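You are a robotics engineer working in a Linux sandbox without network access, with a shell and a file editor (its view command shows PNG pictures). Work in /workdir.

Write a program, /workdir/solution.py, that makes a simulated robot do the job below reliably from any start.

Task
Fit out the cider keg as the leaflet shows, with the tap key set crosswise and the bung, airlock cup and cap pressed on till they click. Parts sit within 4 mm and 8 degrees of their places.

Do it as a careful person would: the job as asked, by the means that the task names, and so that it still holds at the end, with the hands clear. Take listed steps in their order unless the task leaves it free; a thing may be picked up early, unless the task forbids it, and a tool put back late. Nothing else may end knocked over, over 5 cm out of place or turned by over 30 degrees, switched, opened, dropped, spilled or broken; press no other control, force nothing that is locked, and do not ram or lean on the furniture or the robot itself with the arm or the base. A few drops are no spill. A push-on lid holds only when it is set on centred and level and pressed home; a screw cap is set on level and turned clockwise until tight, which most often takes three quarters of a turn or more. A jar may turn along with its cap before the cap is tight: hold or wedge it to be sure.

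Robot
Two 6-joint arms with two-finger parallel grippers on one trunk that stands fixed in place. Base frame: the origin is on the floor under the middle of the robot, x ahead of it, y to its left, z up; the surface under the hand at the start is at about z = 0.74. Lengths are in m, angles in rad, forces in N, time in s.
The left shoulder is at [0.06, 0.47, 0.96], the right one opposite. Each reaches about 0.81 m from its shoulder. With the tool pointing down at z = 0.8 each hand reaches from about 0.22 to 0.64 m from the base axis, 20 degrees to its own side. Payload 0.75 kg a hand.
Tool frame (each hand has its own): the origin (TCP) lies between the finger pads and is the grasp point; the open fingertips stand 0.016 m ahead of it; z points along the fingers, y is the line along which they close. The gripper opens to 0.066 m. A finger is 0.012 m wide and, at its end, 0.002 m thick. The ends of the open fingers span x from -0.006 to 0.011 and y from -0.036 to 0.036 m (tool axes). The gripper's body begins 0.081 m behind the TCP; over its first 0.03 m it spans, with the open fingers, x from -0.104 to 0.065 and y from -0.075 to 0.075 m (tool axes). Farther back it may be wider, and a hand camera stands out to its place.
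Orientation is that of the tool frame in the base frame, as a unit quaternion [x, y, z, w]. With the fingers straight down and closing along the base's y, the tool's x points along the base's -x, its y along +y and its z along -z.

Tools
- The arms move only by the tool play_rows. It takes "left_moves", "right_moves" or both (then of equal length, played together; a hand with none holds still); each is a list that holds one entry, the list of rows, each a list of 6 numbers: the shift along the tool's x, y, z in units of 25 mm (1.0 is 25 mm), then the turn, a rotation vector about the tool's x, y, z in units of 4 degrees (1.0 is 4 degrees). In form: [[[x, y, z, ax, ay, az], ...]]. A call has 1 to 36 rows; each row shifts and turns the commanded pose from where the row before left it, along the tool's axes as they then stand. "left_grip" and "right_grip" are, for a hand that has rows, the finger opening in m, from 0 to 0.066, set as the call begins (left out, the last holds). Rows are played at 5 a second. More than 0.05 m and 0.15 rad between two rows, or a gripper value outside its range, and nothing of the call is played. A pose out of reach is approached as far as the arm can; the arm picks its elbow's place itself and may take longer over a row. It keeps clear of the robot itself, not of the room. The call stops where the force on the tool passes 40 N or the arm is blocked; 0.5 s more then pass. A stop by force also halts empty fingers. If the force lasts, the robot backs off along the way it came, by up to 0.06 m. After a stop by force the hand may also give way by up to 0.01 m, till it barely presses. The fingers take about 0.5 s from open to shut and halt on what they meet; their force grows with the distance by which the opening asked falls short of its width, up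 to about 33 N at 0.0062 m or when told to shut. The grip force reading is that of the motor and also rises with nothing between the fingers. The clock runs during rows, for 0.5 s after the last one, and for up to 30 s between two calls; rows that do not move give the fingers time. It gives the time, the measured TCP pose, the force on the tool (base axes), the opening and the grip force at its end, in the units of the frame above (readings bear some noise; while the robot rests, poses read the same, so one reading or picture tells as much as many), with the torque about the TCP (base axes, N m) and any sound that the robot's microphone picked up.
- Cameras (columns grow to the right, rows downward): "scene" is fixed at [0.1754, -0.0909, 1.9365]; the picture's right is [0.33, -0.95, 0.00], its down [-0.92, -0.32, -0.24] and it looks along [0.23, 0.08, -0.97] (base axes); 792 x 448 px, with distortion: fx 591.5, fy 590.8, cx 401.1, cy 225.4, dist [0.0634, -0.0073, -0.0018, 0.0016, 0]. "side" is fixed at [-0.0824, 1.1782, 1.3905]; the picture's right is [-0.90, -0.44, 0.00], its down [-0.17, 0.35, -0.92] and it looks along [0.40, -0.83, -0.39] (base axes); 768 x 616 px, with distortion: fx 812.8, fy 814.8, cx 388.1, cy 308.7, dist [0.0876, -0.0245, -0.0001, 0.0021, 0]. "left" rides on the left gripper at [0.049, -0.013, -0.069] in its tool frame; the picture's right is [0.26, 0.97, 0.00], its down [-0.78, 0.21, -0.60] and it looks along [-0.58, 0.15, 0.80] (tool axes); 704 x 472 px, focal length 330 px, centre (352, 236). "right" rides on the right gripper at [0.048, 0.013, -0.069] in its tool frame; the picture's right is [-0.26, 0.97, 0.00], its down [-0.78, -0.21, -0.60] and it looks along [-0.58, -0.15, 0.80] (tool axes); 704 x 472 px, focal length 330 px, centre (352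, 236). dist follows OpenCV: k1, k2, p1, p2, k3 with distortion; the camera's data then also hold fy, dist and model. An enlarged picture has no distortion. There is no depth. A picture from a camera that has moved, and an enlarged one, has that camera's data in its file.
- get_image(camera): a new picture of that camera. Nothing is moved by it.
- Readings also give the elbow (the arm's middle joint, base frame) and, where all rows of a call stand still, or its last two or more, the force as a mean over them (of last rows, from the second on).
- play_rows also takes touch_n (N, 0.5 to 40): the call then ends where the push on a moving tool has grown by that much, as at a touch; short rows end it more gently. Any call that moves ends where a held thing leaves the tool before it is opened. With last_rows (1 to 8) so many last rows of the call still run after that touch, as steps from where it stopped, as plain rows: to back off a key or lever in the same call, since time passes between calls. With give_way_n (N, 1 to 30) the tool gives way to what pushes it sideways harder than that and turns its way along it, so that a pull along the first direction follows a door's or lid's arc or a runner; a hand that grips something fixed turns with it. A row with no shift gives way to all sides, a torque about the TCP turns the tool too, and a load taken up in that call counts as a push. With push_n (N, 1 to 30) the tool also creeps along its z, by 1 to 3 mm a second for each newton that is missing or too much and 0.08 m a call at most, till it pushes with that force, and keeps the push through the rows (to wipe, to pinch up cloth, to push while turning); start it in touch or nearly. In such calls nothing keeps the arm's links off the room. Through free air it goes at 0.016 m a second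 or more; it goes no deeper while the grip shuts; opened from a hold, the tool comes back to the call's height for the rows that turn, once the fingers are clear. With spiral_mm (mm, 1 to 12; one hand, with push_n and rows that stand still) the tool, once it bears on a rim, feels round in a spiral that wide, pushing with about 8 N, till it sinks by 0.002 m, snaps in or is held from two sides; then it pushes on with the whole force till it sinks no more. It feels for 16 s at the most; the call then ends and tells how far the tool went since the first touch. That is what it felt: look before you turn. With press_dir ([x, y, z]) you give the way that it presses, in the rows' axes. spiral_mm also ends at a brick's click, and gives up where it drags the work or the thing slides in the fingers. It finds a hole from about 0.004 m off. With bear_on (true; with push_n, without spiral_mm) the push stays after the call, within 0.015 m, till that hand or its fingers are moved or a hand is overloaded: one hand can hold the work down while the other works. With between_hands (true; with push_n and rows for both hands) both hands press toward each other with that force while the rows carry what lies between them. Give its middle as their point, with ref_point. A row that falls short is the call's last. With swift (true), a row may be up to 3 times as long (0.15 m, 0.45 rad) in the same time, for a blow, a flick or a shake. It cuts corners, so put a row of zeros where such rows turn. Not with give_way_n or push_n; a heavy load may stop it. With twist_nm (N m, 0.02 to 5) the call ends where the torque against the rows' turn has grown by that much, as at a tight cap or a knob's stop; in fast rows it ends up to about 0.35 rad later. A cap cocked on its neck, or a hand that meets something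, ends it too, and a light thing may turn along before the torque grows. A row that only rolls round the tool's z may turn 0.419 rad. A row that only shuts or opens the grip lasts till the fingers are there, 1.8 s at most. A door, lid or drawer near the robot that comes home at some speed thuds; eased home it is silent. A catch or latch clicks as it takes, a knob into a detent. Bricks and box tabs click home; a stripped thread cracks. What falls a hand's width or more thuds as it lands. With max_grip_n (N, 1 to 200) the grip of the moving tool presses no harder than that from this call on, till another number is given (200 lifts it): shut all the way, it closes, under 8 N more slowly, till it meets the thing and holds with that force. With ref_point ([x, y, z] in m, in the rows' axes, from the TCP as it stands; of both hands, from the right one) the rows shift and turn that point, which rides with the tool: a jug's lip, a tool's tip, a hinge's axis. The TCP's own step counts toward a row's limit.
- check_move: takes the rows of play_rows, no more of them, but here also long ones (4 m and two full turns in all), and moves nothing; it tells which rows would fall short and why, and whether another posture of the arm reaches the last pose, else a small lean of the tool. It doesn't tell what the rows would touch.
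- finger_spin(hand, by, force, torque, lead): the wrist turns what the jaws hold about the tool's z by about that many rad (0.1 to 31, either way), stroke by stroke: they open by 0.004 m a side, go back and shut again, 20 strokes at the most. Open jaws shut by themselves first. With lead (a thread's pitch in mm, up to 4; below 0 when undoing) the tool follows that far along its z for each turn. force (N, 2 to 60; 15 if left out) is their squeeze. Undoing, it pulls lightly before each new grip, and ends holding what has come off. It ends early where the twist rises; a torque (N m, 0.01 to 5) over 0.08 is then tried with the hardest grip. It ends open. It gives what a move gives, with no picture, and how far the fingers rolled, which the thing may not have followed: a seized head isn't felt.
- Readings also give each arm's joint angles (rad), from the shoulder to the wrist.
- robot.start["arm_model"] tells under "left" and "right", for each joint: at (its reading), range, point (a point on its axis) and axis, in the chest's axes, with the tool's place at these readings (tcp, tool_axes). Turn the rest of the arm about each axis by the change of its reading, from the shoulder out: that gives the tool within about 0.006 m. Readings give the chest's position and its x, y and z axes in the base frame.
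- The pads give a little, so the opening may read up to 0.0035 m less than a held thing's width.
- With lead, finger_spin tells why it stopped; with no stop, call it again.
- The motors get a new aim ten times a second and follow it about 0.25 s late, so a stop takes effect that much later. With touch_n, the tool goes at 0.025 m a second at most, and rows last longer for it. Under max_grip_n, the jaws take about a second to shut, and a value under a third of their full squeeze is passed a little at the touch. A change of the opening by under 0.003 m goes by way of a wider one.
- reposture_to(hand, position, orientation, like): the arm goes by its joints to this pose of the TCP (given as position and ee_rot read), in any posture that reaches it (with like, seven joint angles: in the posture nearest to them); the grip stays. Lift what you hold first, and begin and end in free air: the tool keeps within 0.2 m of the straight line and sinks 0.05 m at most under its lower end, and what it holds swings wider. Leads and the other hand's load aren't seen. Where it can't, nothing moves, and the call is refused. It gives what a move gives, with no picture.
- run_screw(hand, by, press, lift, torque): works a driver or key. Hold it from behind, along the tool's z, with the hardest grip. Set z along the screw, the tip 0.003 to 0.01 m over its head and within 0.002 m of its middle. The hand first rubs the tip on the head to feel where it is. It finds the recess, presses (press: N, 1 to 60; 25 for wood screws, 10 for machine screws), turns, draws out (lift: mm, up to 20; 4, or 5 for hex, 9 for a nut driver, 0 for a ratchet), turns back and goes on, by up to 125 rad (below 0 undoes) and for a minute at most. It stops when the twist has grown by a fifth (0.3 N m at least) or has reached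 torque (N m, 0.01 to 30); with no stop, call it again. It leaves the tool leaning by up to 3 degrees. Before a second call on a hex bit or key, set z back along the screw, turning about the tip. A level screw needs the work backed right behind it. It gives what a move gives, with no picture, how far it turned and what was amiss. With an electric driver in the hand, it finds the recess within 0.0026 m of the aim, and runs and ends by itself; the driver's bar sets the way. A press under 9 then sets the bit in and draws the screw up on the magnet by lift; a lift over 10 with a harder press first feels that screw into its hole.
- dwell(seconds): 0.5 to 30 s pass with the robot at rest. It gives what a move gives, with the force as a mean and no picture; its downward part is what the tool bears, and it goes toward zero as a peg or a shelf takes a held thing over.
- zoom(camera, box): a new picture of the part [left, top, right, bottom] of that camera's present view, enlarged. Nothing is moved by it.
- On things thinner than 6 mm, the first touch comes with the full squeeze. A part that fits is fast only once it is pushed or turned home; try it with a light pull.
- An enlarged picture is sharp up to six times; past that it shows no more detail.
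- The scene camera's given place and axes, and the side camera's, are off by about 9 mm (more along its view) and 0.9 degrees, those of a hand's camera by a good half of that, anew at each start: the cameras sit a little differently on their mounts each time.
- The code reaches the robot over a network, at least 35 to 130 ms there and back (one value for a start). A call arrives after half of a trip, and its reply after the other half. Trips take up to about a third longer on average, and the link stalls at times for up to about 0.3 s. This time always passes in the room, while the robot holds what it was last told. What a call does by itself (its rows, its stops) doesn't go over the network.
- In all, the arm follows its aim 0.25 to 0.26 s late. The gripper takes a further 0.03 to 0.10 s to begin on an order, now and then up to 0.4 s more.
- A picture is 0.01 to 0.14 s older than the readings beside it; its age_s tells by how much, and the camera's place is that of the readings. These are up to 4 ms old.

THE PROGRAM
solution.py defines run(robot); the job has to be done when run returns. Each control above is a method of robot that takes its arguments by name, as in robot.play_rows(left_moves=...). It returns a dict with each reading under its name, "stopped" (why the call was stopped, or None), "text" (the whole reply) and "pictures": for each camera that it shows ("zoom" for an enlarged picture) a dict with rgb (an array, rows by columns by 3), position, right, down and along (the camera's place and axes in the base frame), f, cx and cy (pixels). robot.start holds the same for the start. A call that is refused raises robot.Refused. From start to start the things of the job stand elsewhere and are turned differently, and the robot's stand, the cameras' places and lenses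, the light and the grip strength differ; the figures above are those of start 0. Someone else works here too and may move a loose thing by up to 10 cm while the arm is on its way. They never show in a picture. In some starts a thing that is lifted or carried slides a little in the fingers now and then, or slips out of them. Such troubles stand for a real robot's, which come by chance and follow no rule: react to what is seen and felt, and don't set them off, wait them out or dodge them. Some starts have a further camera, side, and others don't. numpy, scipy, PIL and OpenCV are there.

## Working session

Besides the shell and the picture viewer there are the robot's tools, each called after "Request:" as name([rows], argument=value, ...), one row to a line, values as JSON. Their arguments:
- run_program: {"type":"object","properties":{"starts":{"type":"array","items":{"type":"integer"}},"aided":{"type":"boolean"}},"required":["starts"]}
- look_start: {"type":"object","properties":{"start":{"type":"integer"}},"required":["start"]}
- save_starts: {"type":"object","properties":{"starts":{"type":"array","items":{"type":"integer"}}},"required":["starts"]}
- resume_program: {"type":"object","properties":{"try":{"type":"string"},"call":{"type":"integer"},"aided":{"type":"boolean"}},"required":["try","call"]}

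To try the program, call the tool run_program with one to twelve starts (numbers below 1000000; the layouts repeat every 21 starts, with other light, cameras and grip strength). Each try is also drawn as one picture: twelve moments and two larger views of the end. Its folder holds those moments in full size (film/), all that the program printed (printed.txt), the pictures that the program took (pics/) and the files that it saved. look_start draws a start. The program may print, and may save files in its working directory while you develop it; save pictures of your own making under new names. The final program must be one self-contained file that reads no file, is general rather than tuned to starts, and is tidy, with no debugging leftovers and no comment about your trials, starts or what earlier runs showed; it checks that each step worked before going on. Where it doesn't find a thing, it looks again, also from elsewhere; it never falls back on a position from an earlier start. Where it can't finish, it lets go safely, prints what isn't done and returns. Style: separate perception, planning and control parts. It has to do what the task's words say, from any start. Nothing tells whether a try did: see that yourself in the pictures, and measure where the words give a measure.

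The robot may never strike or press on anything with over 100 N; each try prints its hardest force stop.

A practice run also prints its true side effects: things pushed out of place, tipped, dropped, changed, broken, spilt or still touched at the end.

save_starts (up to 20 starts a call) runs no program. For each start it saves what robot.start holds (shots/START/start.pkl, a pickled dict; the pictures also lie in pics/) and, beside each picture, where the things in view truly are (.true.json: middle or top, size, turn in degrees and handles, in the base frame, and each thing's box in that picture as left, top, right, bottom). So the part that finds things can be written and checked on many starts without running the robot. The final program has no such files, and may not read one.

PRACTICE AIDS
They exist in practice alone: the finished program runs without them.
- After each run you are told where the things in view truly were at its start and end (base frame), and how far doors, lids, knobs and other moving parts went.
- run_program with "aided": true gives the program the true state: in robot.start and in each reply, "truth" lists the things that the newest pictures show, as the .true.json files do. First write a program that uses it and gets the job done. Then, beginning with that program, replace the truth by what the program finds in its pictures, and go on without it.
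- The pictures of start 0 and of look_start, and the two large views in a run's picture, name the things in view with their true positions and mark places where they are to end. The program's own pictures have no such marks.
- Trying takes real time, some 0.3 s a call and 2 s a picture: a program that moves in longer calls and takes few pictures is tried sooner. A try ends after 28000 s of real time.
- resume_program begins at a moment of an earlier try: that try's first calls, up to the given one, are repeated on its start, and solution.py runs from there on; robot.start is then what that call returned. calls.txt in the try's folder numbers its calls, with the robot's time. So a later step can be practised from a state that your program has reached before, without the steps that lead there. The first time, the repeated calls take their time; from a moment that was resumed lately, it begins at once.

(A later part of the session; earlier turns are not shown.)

Request:
run_program(starts=[1,21,23,24,26,28,31,34,38,41,43,47])

```text
start 1: the program ran to its end; ended at 475 s after 343 calls; force stops 0; side effects: none; picture: runs/039_start1/film.png
truly, at the start (base frame, m): oak keg middle [0.389, 0.052, 0.831], turned -133.0 degrees; tap key middle [0.619, 0.217, 0.811], turned -115.0 degrees; dial thermometer middle [0.656, 0.155, 0.778], turned 153.0 degrees; airlock bell middle [0.573, -0.348, 0.763], turned 146.0 degrees; bored bung middle [0.393, 0.358, 0.755], turned 50.0 degrees; airlock cup middle [0.626, 0.025, 0.779], turned -132.0 degrees; airlock cap middle [0.457, -0.339, 0.753], turned -56.0 degrees; low fitting block middle [0.54, -0.2, 0.754], turned -90.0 degrees
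truly, at the end (base frame, m): oak keg middle [0.389, 0.052, 0.831], turned -133.0 degrees; tap key middle [0.311, -0.031, 0.815], turned -43.0 degrees; dial thermometer middle [0.443, 0.11, 0.901], turned 121.0 degrees; airlock bell middle [0.408, 0.073, 0.973], turned 121.0 degrees; bored bung middle [0.407, 0.072, 0.918], turned 44.0 degrees; airlock cup middle [0.407, 0.072, 0.951], turned -74.0 degrees; airlock cap middle [0.407, 0.072, 0.99], turned -115.0 degrees
#281 Setback: the cap is not where it was
real 467 s cpu 39 s calls 343 pics 172

start 21: the program ran to its end; ended at 418 s after 323 calls; force stops 0; side effects: none; picture: runs/039_start21/film.png
truly, at the start (base frame, m): oak keg middle [0.424, 0.105, 0.831], turned -160.0 degrees; tap key middle [0.545, 0.334, 0.811], turned -112.0 degrees; dial thermometer middle [0.291, 0.416, 0.778], turned -178.0 degrees; airlock bell middle [0.446, -0.281, 0.763], turned 42.0 degrees; bored bung middle [0.403, 0.336, 0.755], turned -109.0 degrees; airlock cup middle [0.323, -0.269, 0.779], turned -42.0 degrees; airlock cap middle [0.434, -0.351, 0.753], turned -129.0 degrees; low fitting block middle [0.54, -0.2, 0.754], turned -90.0 degrees; tall fitting block middle [0.557, 0.364, 0.776], turned -112.0 degrees
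truly, at the end (base frame, m): oak keg middle [0.424, 0.105, 0.831], turned -160.0 degrees; tap key middle [0.317, 0.065, 0.815], turned -70.0 degrees; dial thermometer middle [0.498, 0.133, 0.901], turned 8.0 degrees; airlock bell middle [0.451, 0.116, 0.973], turned -3.0 degrees; bored bung middle [0.45, 0.114, 0.918], turned -32.0 degrees; airlock cup middle [0.45, 0.114, 0.951], turned 73.0 degrees; airlock cap middle [0.449, 0.114, 0.99], turned -14.0 degrees
real 401 s cpu 33 s calls 323 pics 160

start 23: the program ran to its end; ended at 291 s after 274 calls; force stops 0; side effects: none; picture: runs/039_start23/film.png
truly, at the start (base frame, m): oak keg middle [0.47, -0.101, 0.831], turned 52.0 degrees; tap key middle [0.638, 0.147, 0.811], turned -64.0 degrees; dial thermometer middle [0.476, 0.417, 0.778], turned -38.0 degrees; airlock bell middle [0.456, -0.295, 0.763], turned -92.0 degrees; bored bung middle [0.427, 0.088, 0.755], turned -91.0 degrees; airlock cup middle [0.588, -0.422, 0.779], turned 28.0 degrees; airlock cap middle [0.379, -0.354, 0.753], turned 96.0 degrees; tall fitting block middle [0.623, 0.177, 0.776], turned -64.0 degrees; low fitting block middle [0.54, -0.3, 0.754], turned -90.0 degrees
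truly, at the end (base frame, m): oak keg middle [0.47, -0.101, 0.831], turned 52.0 degrees; tap key middle [0.54, -0.01, 0.815], turned -37.0 degrees; dial thermometer middle [0.422, -0.163, 0.901], turned 162.0 degrees; airlock bell middle [0.456, -0.295, 0.763], turned -92.0 degrees; bored bung middle [0.453, -0.123, 0.918], turned -82.0 degrees; airlock cup middle [0.588, -0.422, 0.779], turned 28.0 degrees; airlock cap middle [0.379, -0.354, 0.753], turned 96.0 degrees
#188 Setback: no hand can take the cup
#200 Setback: no hand can take the cup
#212 Setback: no hand can take the cup
#224 Setback: no hand can take the cup
#236 Setback: no hand can take the cup
#248 Setback: no hand can take the cup
#260 Setback: no hand can take the cup
#272 Setback: no hand can take the cup
#274 Not finished (too many setbacks): the cup is not fitted; the bell is not fitted; the cap is not fitted
real 347 s cpu 37 s calls 274 pics 170

start 24: the program ran to its end; ended at 407 s after 329 calls; force stops 0; side effects: none; picture: runs/039_start24/film.png
truly, at the start (base frame, m): oak keg middle [0.382, 0.025, 0.831], turned 103.0 degrees; tap key middle [0.579, 0.273, 0.811], turned -97.0 degrees; dial thermometer middle [0.605, 0.214, 0.778], turned -75.0 degrees; airlock bell middle [0.555, -0.126, 0.763], turned 78.0 degrees; bored bung middle [0.397, 0.309, 0.755], turned -70.0 degrees; airlock cup middle [0.554, -0.074, 0.779], turned -13.0 degrees; airlock cap middle [0.54, -0.419, 0.753], turned 30.0 degrees
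truly, at the end (base frame, m): oak keg middle [0.382, 0.025, 0.831], turned 103.0 degrees; tap key middle [0.356, 0.137, 0.815], turned -167.0 degrees; dial thermometer middle [0.4, -0.052, 0.901], turned 141.0 degrees; airlock bell middle [0.388, -0.001, 0.973], turned 71.0 degrees; bored bung middle [0.388, -0.002, 0.918], turned -164.0 degrees; airlock cup middle [0.388, -0.002, 0.951], turned -37.0 degrees; airlock cap middle [0.388, -0.002, 0.99], turned 130.0 degrees
real 418 s cpu 32 s calls 329 pics 158

start 26: the program ran to its end; ended at 364 s after 322 calls; force stops 0; side effects: none; picture: runs/039_start26/film.png
truly, at the start (base frame, m): oak keg middle [0.37, -0.064, 0.831], turned 3.0 degrees; tap key middle [0.626, 0.135, 0.811], turned -93.0 degrees; dial thermometer middle [0.343, 0.226, 0.778], turned -76.0 degrees; airlock bell middle [0.501, 0.127, 0.763], turned -32.0 degrees; bored bung middle [0.473, 0.281, 0.755], turned -10.0 degrees; airlock cup middle [0.494, -0.185, 0.779], turned 8.0 degrees; airlock cap middle [0.372, -0.249, 0.753], turned 27.0 degrees; low fitting block middle [0.54, -0.3, 0.754], turned -90.0 degrees; tall fitting block middle [0.627, 0.168, 0.776], turned -93.0 degrees
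truly, at the end (base frame, m): oak keg middle [0.37, -0.064, 0.831], turned 3.0 degrees; tap key middle [0.484, -0.057, 0.815], turned -88.0 degrees; dial thermometer middle [0.291, -0.068, 0.901], turned -129.0 degrees; airlock bell middle [0.501, 0.127, 0.763], turned -32.0 degrees; bored bung middle [0.342, -0.065, 0.918], turned 53.0 degrees; airlock cup middle [0.494, -0.185, 0.779], turned 8.0 degrees; airlock cap middle [0.372, -0.249, 0.753], turned 27.0 degrees
#236 Setback: no hand can take the cup
#248 Setback: no hand can take the cup
#260 Setback: no hand can take the cup
#272 Setback: no hand can take the cup
#284 Setback: no hand can take the cup
#296 Setback: no hand can take the cup
#308 Setback: no hand can take the cup
#320 Setback: no hand can take the cup
#322 Not finished (too many setbacks): the cup is not fitted; the bell is not fitted; the cap is not fitted
real 418 s cpu 59 s calls 322 pics 199

start 28: the program ran to its end; ended at 412 s after 316 calls; force stops 0; side effects: none; picture: runs/039_start28/film.png
truly, at the start (base frame, m): oak keg middle [0.351, 0.017, 0.831], turned 99.0 degrees; tap key middle [0.604, 0.274, 0.811], turned -95.0 degrees; dial thermometer middle [0.624, 0.468, 0.778], turned -15.0 degrees; airlock bell middle [0.567, 0.201, 0.763], turned -171.0 degrees; bored bung middle [0.312, 0.233, 0.755], turned -143.0 degrees; airlock cup middle [0.512, 0.127, 0.779], turned 22.0 degrees; airlock cap middle [0.444, -0.27, 0.753], turned -114.0 degrees; low fitting block middle [0.54, -0.15, 0.754], turned -90.0 degrees; tall fitting block middle [0.607, 0.307, 0.776], turned -95.0 degrees; leaflet middle [0.729, -0.138, 0.873], turned -90.0 degrees
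truly, at the end (base frame, m): oak keg middle [0.351, 0.017, 0.831], turned 99.0 degrees; tap key middle [0.334, 0.131, 0.815], turned -173.0 degrees; dial thermometer middle [0.363, -0.061, 0.901], turned 174.0 degrees; airlock bell middle [0.354, -0.009, 0.973], turned 112.0 degrees; bored bung middle [0.355, -0.01, 0.918], turned -86.0 degrees; airlock cup middle [0.355, -0.01, 0.951], turned 45.0 degrees; airlock cap middle [0.355, -0.01, 0.99], turned -16.0 degrees
real 401 s cpu 30 s calls 316 pics 157

start 31: the program ran to its end; ended at 496 s after 357 calls; force stops 0; side effects: none; picture: runs/039_start31/film.png
truly, at the start (base frame, m): oak keg middle [0.563, -0.198, 0.831], turned 111.0 degrees; tap key middle [0.636, 0.114, 0.811], turned -54.0 degrees; dial thermometer middle [0.34, 0.253, 0.778], turned -49.0 degrees; airlock bell middle [0.281, -0.212, 0.763], turned -13.0 degrees; bored bung middle [0.337, 0.148, 0.755], turned 55.0 degrees; airlock cup middle [0.376, -0.217, 0.779], turned 63.0 degrees; airlock cap middle [0.299, -0.331, 0.753], turned -130.0 degrees; tall fitting block middle [0.616, 0.14, 0.776], turned -54.0 degrees; low fitting block middle [0.54, -0.4, 0.754], turned -90.0 degrees
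truly, at the end (base frame, m): oak keg middle [0.506, -0.171, 0.831], turned 109.0 degrees; tap key middle [0.469, -0.063, 0.815], turned -163.0 degrees; dial thermometer middle [0.532, -0.247, 0.901], turned 179.0 degrees; airlock bell middle [0.515, -0.199, 0.973], turned -99.0 degrees; bored bung middle [0.515, -0.197, 0.918], turned 103.0 degrees; airlock cup middle [0.515, -0.197, 0.951], turned 115.0 degrees; airlock cap middle [0.515, -0.197, 0.99], turned 133.0 degrees
#18 Setback: the keg is not where it was
real 467 s cpu 36 s calls 357 pics 174

start 34: the program ran to its end; ended at 508 s after 365 calls; force stops 0; side effects: none; picture: runs/039_start34/film.png
truly, at the start (base frame, m): oak keg middle [0.587, -0.047, 0.831], turned -87.0 degrees; tap key middle [0.633, 0.181, 0.811], turned -91.0 degrees; dial thermometer middle [0.43, 0.421, 0.778], turned -91.0 degrees; airlock bell middle [0.455, -0.353, 0.763], turned -5.0 degrees; bored bung middle [0.313, 0.032, 0.755], turned 154.0 degrees; airlock cup middle [0.466, -0.068, 0.779], turned -3.0 degrees; airlock cap middle [0.45, -0.225, 0.753], turned 49.0 degrees
truly, at the end (base frame, m): oak keg middle [0.587, -0.046, 0.831], turned -86.0 degrees; tap key middle [0.595, -0.161, 0.815], turned -176.0 degrees; dial thermometer middle [0.581, 0.033, 0.901], turned -71.0 degrees; airlock bell middle [0.584, -0.019, 0.973], turned -69.0 degrees; bored bung middle [0.585, -0.019, 0.918], turned 100.0 degrees; airlock cup middle [0.585, -0.019, 0.951], turned 45.0 degrees; airlock cap middle [0.585, -0.019, 0.99], turned -5.0 degrees
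real 476 s cpu 37 s calls 365 pics 176

start 38: the program ran to its end; ended at 602 s after 458 calls; force stops 0; side effects: none; picture: runs/039_start38/film.png
truly, at the start (base frame, m): oak keg middle [0.553, -0.054, 0.831], turned -102.0 degrees; tap key middle [0.602, 0.168, 0.811], turned -104.0 degrees; dial thermometer middle [0.548, 0.364, 0.778], turned -24.0 degrees; airlock bell middle [0.4, -0.085, 0.763], turned -156.0 degrees; bored bung middle [0.363, 0.164, 0.755], turned 159.0 degrees; airlock cup middle [0.324, -0.34, 0.779], turned 164.0 degrees; airlock cap middle [0.302, -0.199, 0.753], turned -76.0 degrees; low fitting block middle [0.54, -0.25, 0.754], turned -90.0 degrees
truly, at the end (base frame, m): oak keg middle [0.553, -0.055, 0.831], turned -102.0 degrees; tap key middle [0.529, -0.167, 0.815], turned 169.0 degrees; dial thermometer middle [0.57, 0.022, 0.901], turned -174.0 degrees; airlock bell middle [0.557, -0.029, 0.973], turned -98.0 degrees; bored bung middle [0.559, -0.028, 0.918], turned 152.0 degrees; airlock cup middle [0.559, -0.028, 0.951], turned 78.0 degrees; airlock cap middle [0.559, -0.028, 0.99], turned -171.0 degrees
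#96 Setback: the key doesn't go in
#177 Setback: the right hand is held up
#220 Setback: a part is no longer in its place
real 566 s cpu 41 s calls 458 pics 235

start 41: the program ran to its end; ended at 430 s after 332 calls; force stops 0; side effects: none; picture: runs/039_start41/film.png
truly, at the start (base frame, m): oak keg middle [0.323, -0.066, 0.831], turned 99.0 degrees; tap key middle [0.573, 0.155, 0.811], turned -104.0 degrees; dial thermometer middle [0.476, 0.46, 0.778], turned 50.0 degrees; airlock bell middle [0.459, -0.416, 0.763], turned -95.0 degrees; bored bung middle [0.447, 0.214, 0.755], turned 170.0 degrees; airlock cup middle [0.474, 0.094, 0.779], turned -160.0 degrees; airlock cap middle [0.568, -0.033, 0.753], turned 132.0 degrees; low fitting block middle [0.54, -0.25, 0.754], turned -90.0 degrees; tall fitting block middle [0.581, 0.187, 0.776], turned -104.0 degrees
truly, at the end (base frame, m): oak keg middle [0.323, -0.066, 0.831], turned 99.0 degrees; tap key middle [0.305, 0.048, 0.815], turned -173.0 degrees; dial thermometer middle [0.336, -0.143, 0.901], turned 99.0 degrees; airlock bell middle [0.329, -0.092, 0.973], turned 7.0 degrees; bored bung middle [0.328, -0.093, 0.918], turned 84.0 degrees; airlock cup middle [0.328, -0.093, 0.951], turned 151.0 degrees; airlock cap middle [0.328, -0.093, 0.99], turned 105.0 degrees
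#86 Setback: the thermometer is not where it was
real 429 s cpu 34 s calls 332 pics 169

start 43: the program ran to its end; ended at 822 s after 644 calls; force stops 0; side effects: none; picture: runs/039_start43/film.png
truly, at the start (base frame, m): oak keg middle [0.389, 0.052, 0.831], turned -133.0 degrees; tap key middle [0.619, 0.217, 0.811], turned -115.0 degrees; dial thermometer middle [0.656, 0.155, 0.778], turned 153.0 degrees; airlock bell middle [0.573, -0.348, 0.763], turned 146.0 degrees; bored bung middle [0.393, 0.358, 0.755], turned 50.0 degrees; airlock cup middle [0.626, 0.025, 0.779], turned -132.0 degrees; airlock cap middle [0.457, -0.339, 0.753], turned -56.0 degrees; low fitting block middle [0.54, -0.2, 0.754], turned -90.0 degrees
truly, at the end (base frame, m): oak keg middle [0.389, 0.052, 0.831], turned -133.0 degrees; tap key middle [0.31, -0.032, 0.815], turned 139.0 degrees; dial thermometer middle [0.442, 0.111, 0.901], turned 96.0 degrees; airlock bell middle [0.408, 0.073, 0.973], turned -113.0 degrees; bored bung middle [0.408, 0.072, 0.918], turned 157.0 degrees; airlock cup middle [0.408, 0.072, 0.951], turned -18.0 degrees; airlock cap middle [0.408, 0.072, 0.99], turned -121.0 degrees
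#105 Setback: the right arm doesn't reach
#183 Setback: the thermometer is not where it was
#246 Setback: the thermometer is not where it was
#401 Setback: the cup doesn't click
#477 Setback: the bell is not where it was
#529 Setback: the cap is not where it was
#567 Setback: the cap doesn't sit right
real 711 s cpu 57 s calls 644 pics 312

start 47: the program ran to its end; ended at 509 s after 384 calls; force stops 0; side effects: none; picture: runs/039_start47/film.png
truly, at the start (base frame, m): oak keg middle [0.37, -0.064, 0.831], turned 3.0 degrees; tap key middle [0.626, 0.135, 0.811], turned -93.0 degrees; dial thermometer middle [0.343, 0.226, 0.778], turned -76.0 degrees; airlock bell middle [0.501, 0.127, 0.763], turned -32.0 degrees; bored bung middle [0.473, 0.281, 0.755], turned -10.0 degrees; airlock cup middle [0.494, -0.185, 0.779], turned 8.0 degrees; airlock cap middle [0.372, -0.249, 0.753], turned 27.0 degrees; low fitting block middle [0.54, -0.3, 0.754], turned -90.0 degrees; tall fitting block middle [0.627, 0.168, 0.776], turned -93.0 degrees
truly, at the end (base frame, m): oak keg middle [0.37, -0.064, 0.831], turned 3.0 degrees; tap key middle [0.484, -0.059, 0.815], turned -87.0 degrees; dial thermometer middle [0.291, -0.067, 0.901], turned 165.0 degrees; airlock bell middle [0.344, -0.066, 0.973], turned -91.0 degrees; bored bung middle [0.343, -0.065, 0.918], turned -78.0 degrees; airlock cup middle [0.343, -0.065, 0.951], turned 35.0 degrees; airlock cap middle [0.343, -0.065, 0.99], turned -67.0 degrees
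#206 Setback: the right arm was stopped: stopped in row 7 (right hand): the held thing left the tool; the commanded pose is now the measured one
real 488 s cpu 44 s calls 384 pics 188
```

```bash
cd /workdir; for s in 23 26; do echo == $s; grep -n -E "cup|shoving" runs/039_start$s/log.txt | cut -c1-170 | head -14; done; echo; grep -c pop runs/039_*/log.txt
```

```text
== 23
14:   #20 search scene cup [715.7 -523.1 760.5] tilt 80
110:   #94 see s/cup 0.48 n117 d[-0.1 0.1 0.3][0.1 0.3 0.1] sd[1.3 1.4 4.5]
186:   #151 see s/cup 0.48 n117 d[-0.0 0.0 0.2][0.0 0.2 0.0] sd[1.2 1.2 3.9]
239:   #188 see s/cup 0.48 n118 d[0.1 -0.0 0.0][0.0 0.1 0.0] sd[1.1 1.1 3.7]
240:#188 t=259 FIT cup
241:#188 t=259 PICK cup
242:Setback: no hand can take the cup
243:#188 SETBACK no hand can take the cup
256:   #200 see s/cup 0.48 n117 d[0.0 0.0 0.1][0.0 0.0 0.0] sd[1.0 1.0 3.3]
258:#200 t=265 FIT cup
259:#200 t=265 PICK cup
260:Setback: no hand can take the cup
261:#200 SETBACK no hand can take the cup
274:   #212 see s/cup 0.48 n117 d[-0.0 0.1 0.2][-0.0 0.0 0.0] sd[0.9 1.0 3.1]
== 26
18:   #19 search scene cup False
60:   #51 search left cup False
65:   #60 search right cup False
70:   #66 search left cup False
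75:   #75 search right cup [838.7 452.1 760.8] tilt 87
187:   #135 see s/cup 0.19 n168 d[-3.4 3.3 -1.3][-0.0 0.1 0.3] sd[3.8 4.4 3.0]
188:   #141 search scene cup [814.8 558.7 759.4] tilt 89
296:   #199 see s/cup 0.49 n159 d[0.3 0.1 -0.2][-0.0 -0.0 0.1] sd[4.5 2.7 3.5]
364:   #236 see s/cup 0.49 n158 d[0.0 -0.0 0.0][-0.0 -0.0 0.0] sd[3.7 2.2 2.8]
365:#236 t=336 FIT cup
366:#236 t=336 PICK cup
367:Setback: no hand can take the cup
368:#236 SETBACK no hand can take the cup
382:   #248 see s/cup 0.49 n158 d[-0.3 -0.1 0.2][0.0 0.0 0.0] sd[3.1 1.9 2.4]

runs/039_start1/log.txt:0
runs/039_start21/log.txt:0
runs/039_start23/log.txt:0
runs/039_start24/log.txt:1
runs/039_start26/log.txt:0
runs/039_start28/log.txt:0
runs/039_start31/log.txt:0
runs/039_start34/log.txt:0
runs/039_start38/log.txt:1
runs/039_start41/log.txt:0
runs/039_start43/log.txt:1
runs/039_start47/log.txt:0
```

```bash
cd /workdir; cat src/f_plan.py
```

```text
# ======================================================================================
# Planning: grips, hand-overs, viewpoints and paths
# ======================================================================================

class Seat:
    """Where a part belongs: on which thing, at which pose, and how far it slides in.

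    fall: how far above its place it is let go. A part that clicks and falls is then pressed
    with the fingertips, because a hand that grips it would pry the parts below it loose.
    hold: the height at which it can be gripped in its seat, under the parts on top of it.
    """

    def __init__(self, base, position, depth, turn=0, clicks=False, fall=0, hold=None):
        self.base, self.depth, self.clicks, self.fall, self.hold = base, depth * MM, clicks, fall * MM, hold
        self.frame = pose(np.array(position) * MM, rot_about(2, turn * DEG))


SEATS = {"key": Seat("keg", (141.7, 0, 52), 24, turn=90),
         "thermometer": Seat("keg", (-51.8, 0, 123), 60),
         "bung": Seat("keg", (0, 0, 162.9), 17, clicks=True, hold=28),
         "cup": Seat("bung", (0, 0, 8.3), 22, clicks=True, fall=8, hold=38),
         "bell": Seat("cup", (0, 0, 39), 40, fall=6),
         "cap": Seat("cup", (0, 0, 64), 8, clicks=True, fall=6)}


class Grip:
    """A way to hold a part: the tool's pose in the part's frame, and the width it closes on.

    pitch is the angle from the part's downward axis to the fingers; above zero the hand's
    camera faces the part's lower end.
    """

    def __init__(self, point, width, pitch, turn=0, cost=0.0, fits=True):
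        axes = leaning(turn * DEG, pitch * DEG)
        self.frame, self.width = pose(np.array(point) * MM - axes @ PAD, axes), width * MM
        self.fits = fits and 0 <= pitch <= 90
        self.cost = cost + (0.5 * ((pitch - 30) / 30) ** 2 if self.fits else 1.0)

    def opening(self, room):
        return min(self.width + 2 * room, WIDEST)


def grips_at(point, width, pitches, **more):
    return [Grip(point, width, pitch, **more) for pitch in pitches]


FROM_ABOVE = [0, 15, 30, 40, 45, 50, 55, 60, 70, 80, 90, -20, -45, -70]
FROM_BELOW = [90, 115, 135, 145, 155, 180, -155, -145, -135, -115, -90]
GRIPS = {"key": [*grips_at((0, 0, 40), 12, FROM_ABOVE), *grips_at((0, 0, 40), 44, FROM_ABOVE, turn=90, cost=0.4),
                 *grips_at((-15, 0, 40), 12, FROM_ABOVE[1:11], cost=0.8),
                 *grips_at((15, 0, 40), 12, [-30, -50, -70, -90], cost=0.8),
                 *grips_at((0, 0, 11), 14, FROM_BELOW, fits=False),
                 *grips_at((0, 0, 11), 14, FROM_BELOW, turn=90, fits=False)],
         "thermometer": [*grips_at((0, 0, 70), 40, FROM_ABOVE), *grips_at((0, 0, 25), 6, FROM_BELOW, fits=False),
                         *grips_at((0, 0, 11), 6, FROM_BELOW, cost=0.6, fits=False),
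                         *grips_at((0, 0, 48), 6, [90, -90, 115, -115], fits=False)],
         "bung": [*grips_at((0, 0, 29.5), 36, FROM_ABOVE), *grips_at((0, 0, 8), 26, FROM_BELOW, fits=False)],
         "cup": [*grips_at((0, 0, 58), 36, FROM_ABOVE), *grips_at((0, 0, 34), 36, FROM_BELOW, fits=False)],
         "bell": [*grips_at((0, 0, 41), 22, FROM_ABOVE), *grips_at((0, 0, 10), 22, FROM_BELOW, fits=False)],
         "cap": [*grips_at((0, 0, 17), 42, FROM_ABOVE), *grips_at((0, 0, 8), 42, FROM_BELOW, fits=False)]}

# The table, its far corner with the bottle and the glasses, and the robot's own stand.
FIXTURES = Shape(box((-300, 1000), (-700, 700), (640, 740)), box((735, 1000), (465, 750), (740, 1060)), *STAND.solids)
STEADY_TILTS = {"key": [80], "thermometer": [180, 74], "bung": [0, 180], "cup": [180, 90], "bell": [0, 180], "cap": [0, 180]}
ROOMS = (11 * MM, 4.5 * MM)
STAND_OFF, LIFT, HOVER = 55 * MM, 45 * MM, 5 * MM
LEAST_CLEARANCE, EASY_CLEARANCE = 1.0 * MM, 14 * MM
HAND_OVER_COST = 6.0
KEG_GYRATION = 100 * MM


def other(side):
    return "right" if side == "left" else "left"


def spins(name, step=10):
    """The turns about its axis that leave a part looking the same."""
    return pose(rotation=rot_about(2, np.arange(0, 360, 180 if name == "key" else step) * DEG))


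def backed(tool, by):
    return shifted(tool, -by * tool[..., :3, 2])


def outline(name):
    """A part as small balls in its own frame."""
    points = np.vstack([SHAPES[name].edges(np.array(eye), 7 * MM)[0] for eye in ((1.0, 0, 0), (0, 1.0, 0))])
    return np.c_[np.unique(points.round(4), axis=0), np.full(len(np.unique(points.round(4), axis=0)), 0.5 * MM)]


def gap(centres, radii, obstacles):
    """For each set of balls, the least distance to the obstacles (shape, pose), up to 60 mm."""
    least = np.full(centres.shape[:-2], 60 * MM)
    for shape, frame in obstacles:
        near = np.linalg.norm(centres - apply(frame, shape.middle), axis=-1) < shape.radius + radii + least[..., None]
        distance = np.full(near.shape, np.inf)
        distance[near] = shape.distance(apply(inverse(frame), centres[near]), 0.11)
        least = np.minimum(least, (distance - radii).min(-1))
    return least


def padded(balls):
    """The radii of balls on the hand, grown with their distance from the fingertips."""
    return balls[:, 3] + 0.035 * np.maximum(np.linalg.norm(balls[:, :3], axis=1) - 25 * MM, 0)


def tightness(clearance):
    return np.where(clearance > LEAST_CLEARANCE, 1.5 * np.maximum(1 - clearance / EASY_CLEARANCE, 0) ** 2, np.inf)


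def hands_apart(taker, taken_opening, giver, held_opening):
    """The cost of the taker's tool coming to its poses beside the giver's, and of the giver leaving."""
    balls, costs = hand_balls(round(taken_opening / MM)), []
    relative = inverse(giver) @ taker
    for opening, frames in ((held_opening, (relative, backed(relative, 25 * MM))),
                            (held_opening + 2 * ROOMS[1], (relative, shifted(relative, 20 * MM * UP)))):
        centres = apply(np.stack(frames), balls[:, :3])
        costs.append(gap(centres, padded(balls), [(hand_shape(round(opening / MM)), np.eye(4))]).min(0))
    return 2 * tightness(np.minimum(*costs) - 1.5 * MM)


@functools.lru_cache(None)
def hand_over_costs(name):
    """What it costs to pass a part from each grip (rows) to each grip (columns)."""
    grips, turns = GRIPS[name], spins(name, 45)
    return np.array([[hands_apart(turns @ taker.frame, taker.opening(ROOMS[0]), giver.frame, giver.width).min()
                      for taker in grips] for giver in grips]) + HAND_OVER_COST


def keg_pushes():
    """Pushes on the keg's side: tool poses to start from, and the keg's step for each metre pushed."""
    for x, end in itertools.product((-84, -60, 0, 60, 84), (1, -1)):
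        point = np.array([x, end * (np.sqrt(barrel_radius(x) ** 2 - 20 ** 2) + HOVER / MM), 116]) * MM
        turns = leaning((np.arange(-60, 61, 20)[:, None] - 90 * end) * DEG, np.arange(20, 81, 10) * DEG).reshape(-1, 3, 3)
        spin = -end * point[0] / KEG_GYRATION ** 2
        yield pose(point - turns @ FINGERTIP, turns), np.array([0, -end, 0, 0, 0, spin]) / (1 + (spin * KEG_GYRATION) ** 2)


def straying(move):
    """How far a move takes the keg out of place, as a share of what may be left at the end."""
    points = np.array([np.zeros(3), SHAPES["keg"].middle])
    shift = np.linalg.norm(apply(move, points) - points, axis=1).max()
    return max(shift / (45 * MM), abs(heading_of(move)) / (27 * DEG))


class Choice:
    """One way of doing a thing with one hand. The tool's frame and the move are in the thing's frame."""

    def __init__(self, cost, side=None, grip=None, frame=None, opening=None, move=None):
        self.cost, self.side, self.grip, self.frame, self.opening, self.move = cost, side, grip, frame, opening, move

    def total(self):
        return self.cost + self.grip.cost


class Planner:
    """Chooses poses and paths from the belief. All joint angles here are the true ones."""

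    def __init__(self, belief):
        self.belief, self.arms = belief, belief.arms
        self.random = np.random.default_rng(0)

    def posture(self, side):
        return self.belief.joints[side] + self.belief.value[side]

    def load(self, side):
        return next((name for name in PARTS if name in self.belief and self.belief.parent[name] == side), None)

    def obstacles(self, *but):
        return [(FIXTURES, np.eye(4)), *self.belief.things(*but)]

    def clearance(self, side, joints, opening, obstacles, load=None):
        """How far the arm, with a load (name, pose in the hand), stays from the obstacles."""
        balls = hand_balls(round(opening / MM))
        if load is not None:
            points = outline(load[0])
            balls = np.vstack([balls, np.c_[apply(load[1], points[:, :3]), points[:, 3]]])
        elbow, wrist, tool, _ = self.arms[side].chain(joints)
        forearm = wrist[..., None, :] + np.linspace(0.15, 1, 6)[:, None] * (elbow - wrist)[..., None, :]
        return gap(np.concatenate([apply(tool, balls[:, :3]), forearm], -2), np.r_[padded(balls), [42 * MM] * 6],
                   obstacles)

    def strain(self, side, tools):
        """The joints for sequences of poses (steps, ..., 4, 4) and how awkward each sequence is."""
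        arm = self.arms[side]
        joints = arm.joints(tools)
        ease = arm.ease(joints).min(0)
        smooth = np.nan_to_num(np.abs(np.diff(joints, axis=0)).max((0, -1), initial=0), nan=9) < 1.0
        twist = np.nan_to_num(0.1 * joints[0, ..., 3] ** 2 + 0.03 * joints[0, ..., 5] ** 2)
        cramp = 2 * np.maximum(1 - ease / 0.5, 0) ** 2 + 60 * np.maximum(0.1 - ease, 0)
        return joints, np.where((ease > 0.025) & smooth, twist + cramp, np.inf)

    def rate(self, side, tools, width, obstacles, lifted=None, load=None):
        """The cost and the finger opening for reaching each tool pose along its z.

        lifted: where the tool goes with the load; only the shut hand has to fit there.
        """
        steps = [tools, backed(tools, 0.35 * STAND_OFF), backed(tools, STAND_OFF)]
        joints, cost = self.strain(side, np.stack(steps[::-1] + [tools] + (lifted or [])))
        some, opening = np.isfinite(cost), np.zeros(len(tools))
        if not some.any():
            return cost, opening
        options = [min(width + 2 * room, WIDEST) for room in ROOMS]
        tight = np.array([tightness(self.clearance(side, joints[:3, some], option, obstacles).min(0)) + 0.5 * rank
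                          for rank, option in enumerate(options)])
        cost[some] += tight.min(0)
        opening[some] = np.array(options)[tight.argmin(0)]
        some = np.isfinite(cost)
        if lifted and some.any():
            others = [thing for thing in obstacles if thing[0] is not SHAPES[load]]
            cost[some] += 0.5 * tightness(self.clearance(side, joints[4:, some], width, others).min(0))
        return cost, opening

    def best_spin(self, side, name, part, goal, frame, width, obstacles, grip=None):
        """The best turn of a grip (the tool's pose in the part's frame) for moving a part to a goal."""
        frames = spins(name) @ frame
        lifted = [nudged(part, share * step_between(part, goal)) @ frames for share in (0.4, 1)]
        cost, opening = self.rate(side, part @ frames, width, [*obstacles, (SHAPES[name], part)], lifted, name)
        best = cost.argmin()
        return Choice(cost[best], side, grip, frames[best], opening[best])

    def fitting(self, side, name, frame, width):
        """How a hand that holds the part by this grip best sets it into its seat."""
        seat = SEATS[name]
        part = shifted(self.belief[seat.base] @ seat.frame, seat.fall * UP)
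        over = shifted(part, (seat.depth + 15 * MM) * UP)
        return self.best_spin(side, name, part, over, frame, width, self.obstacles(name))

    def nearest(self, name, frames, width):
        """The easiest of some tool poses, given in the frame of a part that stays where it is."""
        frames, best = (spins(name)[:, None] @ np.array(frames)).reshape(-1, 4, 4), Choice(np.inf)
        tools = self.belief[name] @ frames
        for side in SIDES:
            cost, openings = self.rate(side, tools, width, self.obstacles())
            cost += 4 * (1 + tools[:, 2, 2]) + 3 * np.linalg.norm(tools[:, :3, 3] - self.belief[side][:3, 3], axis=1)
            i = cost.argmin()
            best = min(best, Choice(cost[i], side, None, frames[i], openings[i]), key=lambda option: option.cost)
        return best

    def tapping(self, name):
        """The hand and pose that put the shut fingertips just over the top of a part."""
        top = (SHAPES[name].high[2] + HOVER) * UP
        turns = leaning(0, np.arange(10, 75, 10) * DEG)
        return self.nearest(name, pose(top - turns @ FINGERTIP, turns), 0)

    def holding(self, name):
        """The hand and pose that grip a part in its seat."""
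        grips = grips_at((0, 0, SEATS[name].hold), 36, range(30, 85, 10))
        choice = self.nearest(name, [grip.frame for grip in grips], grips[0].width)
        choice.grip = grips[0]
        return choice

    def setting_down(self, side, name, width):
        """A free spot on the table for the part in a hand. The choice's frame is the tool's pose in the room."""
        held, obstacles, best = inverse(self.belief.value[name]), self.obstacles(name), Choice(np.inf)
        for _ in range(80):
            turn = rot_about(2, self.random.uniform(0, 2 * np.pi)) @ rot_about(0, self.random.choice(STEADY_TILTS[name]) * DEG)
            part = shifted(resting(name, turn, self.random.uniform((0.28, -0.42), (0.55, 0.42))), HOVER * UP)
            if gap(apply(part, outline(name)[:, :3])[None], 0, self.belief.things(name))[0] > 50 * MM:
                choice = self.best_spin(side, name, part, shifted(part, LIFT * UP), held, width, obstacles)
                choice.frame = part @ choice.frame
                best = min(best, choice, key=lambda option: option.cost)
        return best

    def parting(self, side, name, grip):
        """The finger opening for letting a part go and drawing back."""
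        tool = self.belief[side]
        return self.rate(side, tool[None], grip.width, self.obstacles(name))[1][0] or grip.opening(ROOMS[1])

    def prospects(self, name, hand_overs):
        """For each hand and grip, the cost of fitting the part with at most so many hand-overs."""
        own = np.array([grip.cost for grip in GRIPS[name]])
        costs = {side: own + [self.fitting(side, name, grip.frame, grip.width).cost if grip.fits else np.inf
                              for grip in GRIPS[name]] for side in SIDES}
        for _ in range(hand_overs):
            costs = {side: np.minimum(costs[side], own + (hand_over_costs(name) + costs[other(side)]).min(1))
                     for side in SIDES}
        return costs

    def picking(self, name):
        """The hand and grip to take a part with, so that it can be fitted afterwards."""
        part, obstacles, best = self.belief[name], self.obstacles(name), Choice(np.inf)
        over = shifted(part, (LIFT + (SEATS[name].depth if self.belief.parent[name] else 0)) * UP)
        for hand_overs in (0, 3):
            for side, costs in self.prospects(name, hand_overs).items():
                for grip, cost in sorted(zip(GRIPS[name], costs), key=lambda pair: pair[1]):
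                    if cost < best.cost:
                        choice = self.best_spin(side, name, part, over, grip.frame, grip.width, obstacles, grip)
                        choice.cost += cost
                        best = min(best, choice, key=lambda option: option.cost)
            if best.cost < HAND_OVER_COST + 2:
                break
        return best

    def supposing(self, name, frame):
        """A planner for the room as it would be with a thing at another pose."""
        belief = copy.copy(self.belief)
        belief.value = {**belief.value, name: inverse(belief[belief.parent[name]]) @ frame}
        return Planner(belief)

    def in_reach(self, name):
        return min(map(min, self.prospects(name, 0).values())) < HAND_OVER_COST

    def key_turning(self):
        """The turn of the key in its block that spares the most trouble later, if any does."""
        key, obstacles, best = self.belief["key"], self.obstacles("key"), Choice(self.picking("key").cost - 1)
        for turn in (-25, 25, -45, 45, -70, 70) if best.cost > HAND_OVER_COST - 1 else ():
            move = pose(rotation=rot_about(2, turn * DEG))
            choice = min((self.best_spin(side, "key", key, key @ move, grip.frame, grip.width, obstacles, grip)
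                          for side in SIDES for grip in GRIPS["key"] if grip.fits), key=Choice.total)
            choice.move, choice.cost = move, 0.5 * choice.total()
            if choice.cost < best.cost:
                choice.cost += self.supposing("key", key @ move).picking("key").cost
                best = min(best, choice, key=lambda option: option.cost)
        return best

    def shoving(self, trouble):
        """The push on the keg's side that lessens trouble(planner) the most, if any does."""
        keg, obstacles, best = self.belief["keg"], self.obstacles(), Choice(trouble(self) - 1)
        others = np.vstack([apply(self.belief[name], outline(name)[:, :3]) for name in SHAPES
                            if name in self.belief and not self.belief.rides_on(name, "keg")])
        for frames, twist in keg_pushes():
            for length in np.array([30, 45, 60, 75]) * MM:
                goal, move = keg @ nudged(np.eye(4), twist * length), nudged(np.eye(4), twist * (length + 1.5 * HOVER))
                gaps = SHAPES["keg"].distance(apply(inverse(np.array([keg, goal])), others), 0.05)
                if (gaps[1] < np.minimum(gaps[0], 15 * MM)).any():
                    break
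                costs = {side: 0.5 * self.rate(side, keg @ frames, 0, obstacles, [goal @ frames], "keg")[0] for side in SIDES}
                side = min(SIDES, key=lambda side: costs[side].min())
                if costs[side].min() < best.cost:
                    cost = costs[side].min() + trouble(self.supposing("keg", goal))
                    if cost < best.cost:
                        best = Choice(cost, side, frame=frames[costs[side].argmin()], move=move)
        return best

    def meeting(self, name, giver, width):
        """Where the giver holds a part out, and how the other hand takes it: (tool pose, choice)."""
        taker, held = other(giver), self.belief.value[name]
        options = []
        for grip, cost in zip(GRIPS[name], self.prospects(name, 2)[taker]):
            if np.isfinite(cost):
                frames = spins(name, 15) @ grip.frame
                costs = cost + hands_apart(frames, grip.opening(ROOMS[0]), inverse(held), width)
                options += [Choice(c, taker, grip, f, grip.opening(ROOMS[0])) for c, f in zip(costs, frames) if c < np.inf]
        options = sorted(options, key=lambda option: option.cost)[:40]
        if not options:
            return None, None
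        count, draw = 6000, self.random.uniform
        drawn = self.random.integers(len(options), size=count)
        axes = leaning(draw(-1.2, 1.2, count) - SIDES[giver] * 1.3, draw(0, 1.9, count))
        offers = pose(draw((0.26, -0.14, 1.0), (0.46, 0.14, 1.2), (count, 3)), axes @ rot_about(2, draw(-3, 3, count)))
        takes = offers @ held @ np.array([option.frame for option in options])[drawn]
        give_joints, give_cost = self.strain(giver, np.stack([offers, backed(offers, STAND_OFF)]))
        take_joints, take_cost = self.strain(taker, np.stack([takes, backed(takes, 1.5 * STAND_OFF)]))
        skyward = (takes @ self.belief.value[taker + " camera"])[:, 2, 2]
        costs = give_cost + take_cost + np.array([option.cost for option in options])[drawn] + np.maximum(skyward + 0.6, 0)
        obstacles = self.obstacles(name)
        for i in np.argsort(costs)[:60]:
            choice, links = options[drawn[i]], self.arms[giver].body(give_joints[0, i], width)[1:]
            if np.isfinite(costs[i]) and min(
                    self.clearance(giver, give_joints[:, i], WIDEST, obstacles, (name, held)).min(),
                    self.clearance(taker, take_joints[:, i], WIDEST, obstacles + links).min()) > 25 * MM:
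                return offers[i], choice
        return None, None

    def viewpoints(self, side, point, distances):
        """Free postures from which a hand's camera sees the point past its fingers, the easiest first."""
        tries, draw = 3000, self.random.uniform
        toward = point - self.arms[side].shoulder
        axes = leaning(np.arctan2(toward[1], toward[0]) + draw(-1.4, 1.4, tries), draw(-0.4, 1.1, tries))
        axes = axes @ rot_about(2, draw(-1.2, 1.2, tries))
        ahead = self.belief.value[side + " camera"][:3, 3] + np.outer(
            draw(*distances, tries), unit(np.array([-0.3, 0.12 * SIDES[side], 0.95])))
        joints, cost = self.strain(side, pose(point - (axes @ ahead[..., None])[..., 0], axes)[None])
        joints = joints[0][np.argsort(cost)[:min(400, np.sum(cost < 1.2))]]
        return joints[self.clearance(side, joints, WIDEST, self.surroundings(side)) > 50 * MM] if len(joints) else joints

    def least_known(self, side, postures, name):
        """The posture in which it is least sure where the hand's camera would see a thing."""
        doubts = [np.diag(self.belief.posed(side, joints).doubt(name, side + " camera")) for joints in postures]
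        return postures[np.argmax(doubts @ np.repeat([1, 0.02], 3))]

    def farthest_clear(self, side, tools):
        """The joints for the last of a row of poses up to which the way is free, or None."""
        joints, load = self.arms[side].joints(np.array(tools)), self.load(side)
        good = np.logical_and.accumulate(self.arms[side].ease(joints) > [0] + [0.1] * (len(tools) - 1))
        if not good[0]:
            return None
        clearance = self.clearance(side, joints[good], self.belief.opening[side], self.surroundings(side),
                                   load and (load, self.belief.value[load]))
        return joints[np.sum(np.logical_and.accumulate(clearance[1:] > min(clearance[0], 15 * MM) - 2 * MM))]

    def elbow_room(self, side, opening):
        """How far the arm and its load now are from everything else, with the fingers so far open."""
        load = self.load(side)
        return self.clearance(side, self.posture(side)[None], opening, self.surroundings(side),
                              load and (load, self.belief.value[load]))[0]

    def surroundings(self, side):
        return self.obstacles(self.load(side)) + self.belief.body(other(side))

    def path(self, side, goal, opening, wanted):
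        """Joint waypoints to the goal that keep about the wanted clearance, or None."""
        start, obstacles, load = self.posture(side), self.surroundings(side), self.load(side)
        load = load and (load, self.belief.value[load])
        arm = self.arms[side]
        ends = self.clearance(side, np.array([start, goal]), opening, obstacles, load)
        low, high = arm.limits[:, 0] + 0.1, arm.limits[:, 1] - 0.1

        def raised(joints, by):
            return np.clip(joints + by * np.array([0, -1, 0.25, 0, 0, 0]), low, high) if by else joints

        lifts = sorted(itertools.product((0, 0.15, 0.35, 0.7), repeat=2), key=sum)
        routes = [[start, raised(start, a), raised(goal, b), goal] for a, b in lifts]
        for _ in range(60):
            vias = [raised(q + self.random.normal(0, 0.25, 6), self.random.uniform(0.1, 0.9)) for q in (start, goal)]
            routes.append([start, *np.where(np.arange(6) == 4, np.maximum(vias, 0.3), vias), goal])
        for share in (1, 0.4):
            for route in routes:
                joints = np.vstack([np.linspace(a, b, 2 + int(np.abs(b - a).max() / 0.03)) for a, b in zip(route, route[1:])])
                steps = np.linalg.norm(np.diff(arm.tool(joints)[:, :3, 3], axis=0), axis=1)
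                gone = np.r_[0, np.cumsum(steps)]
                need = np.minimum(np.minimum(ends[0] - 2 * MM + 0.15 * share * gone,
                                             ends[1] - 2 * MM + 0.15 * share * (gone[-1] - gone)), share * wanted)
                if all((self.clearance(side, joints[part], opening, obstacles, load) >= need[part]).all()
                       for part in (slice(None, None, 5), slice(None))):
                    return joints
        return None
```

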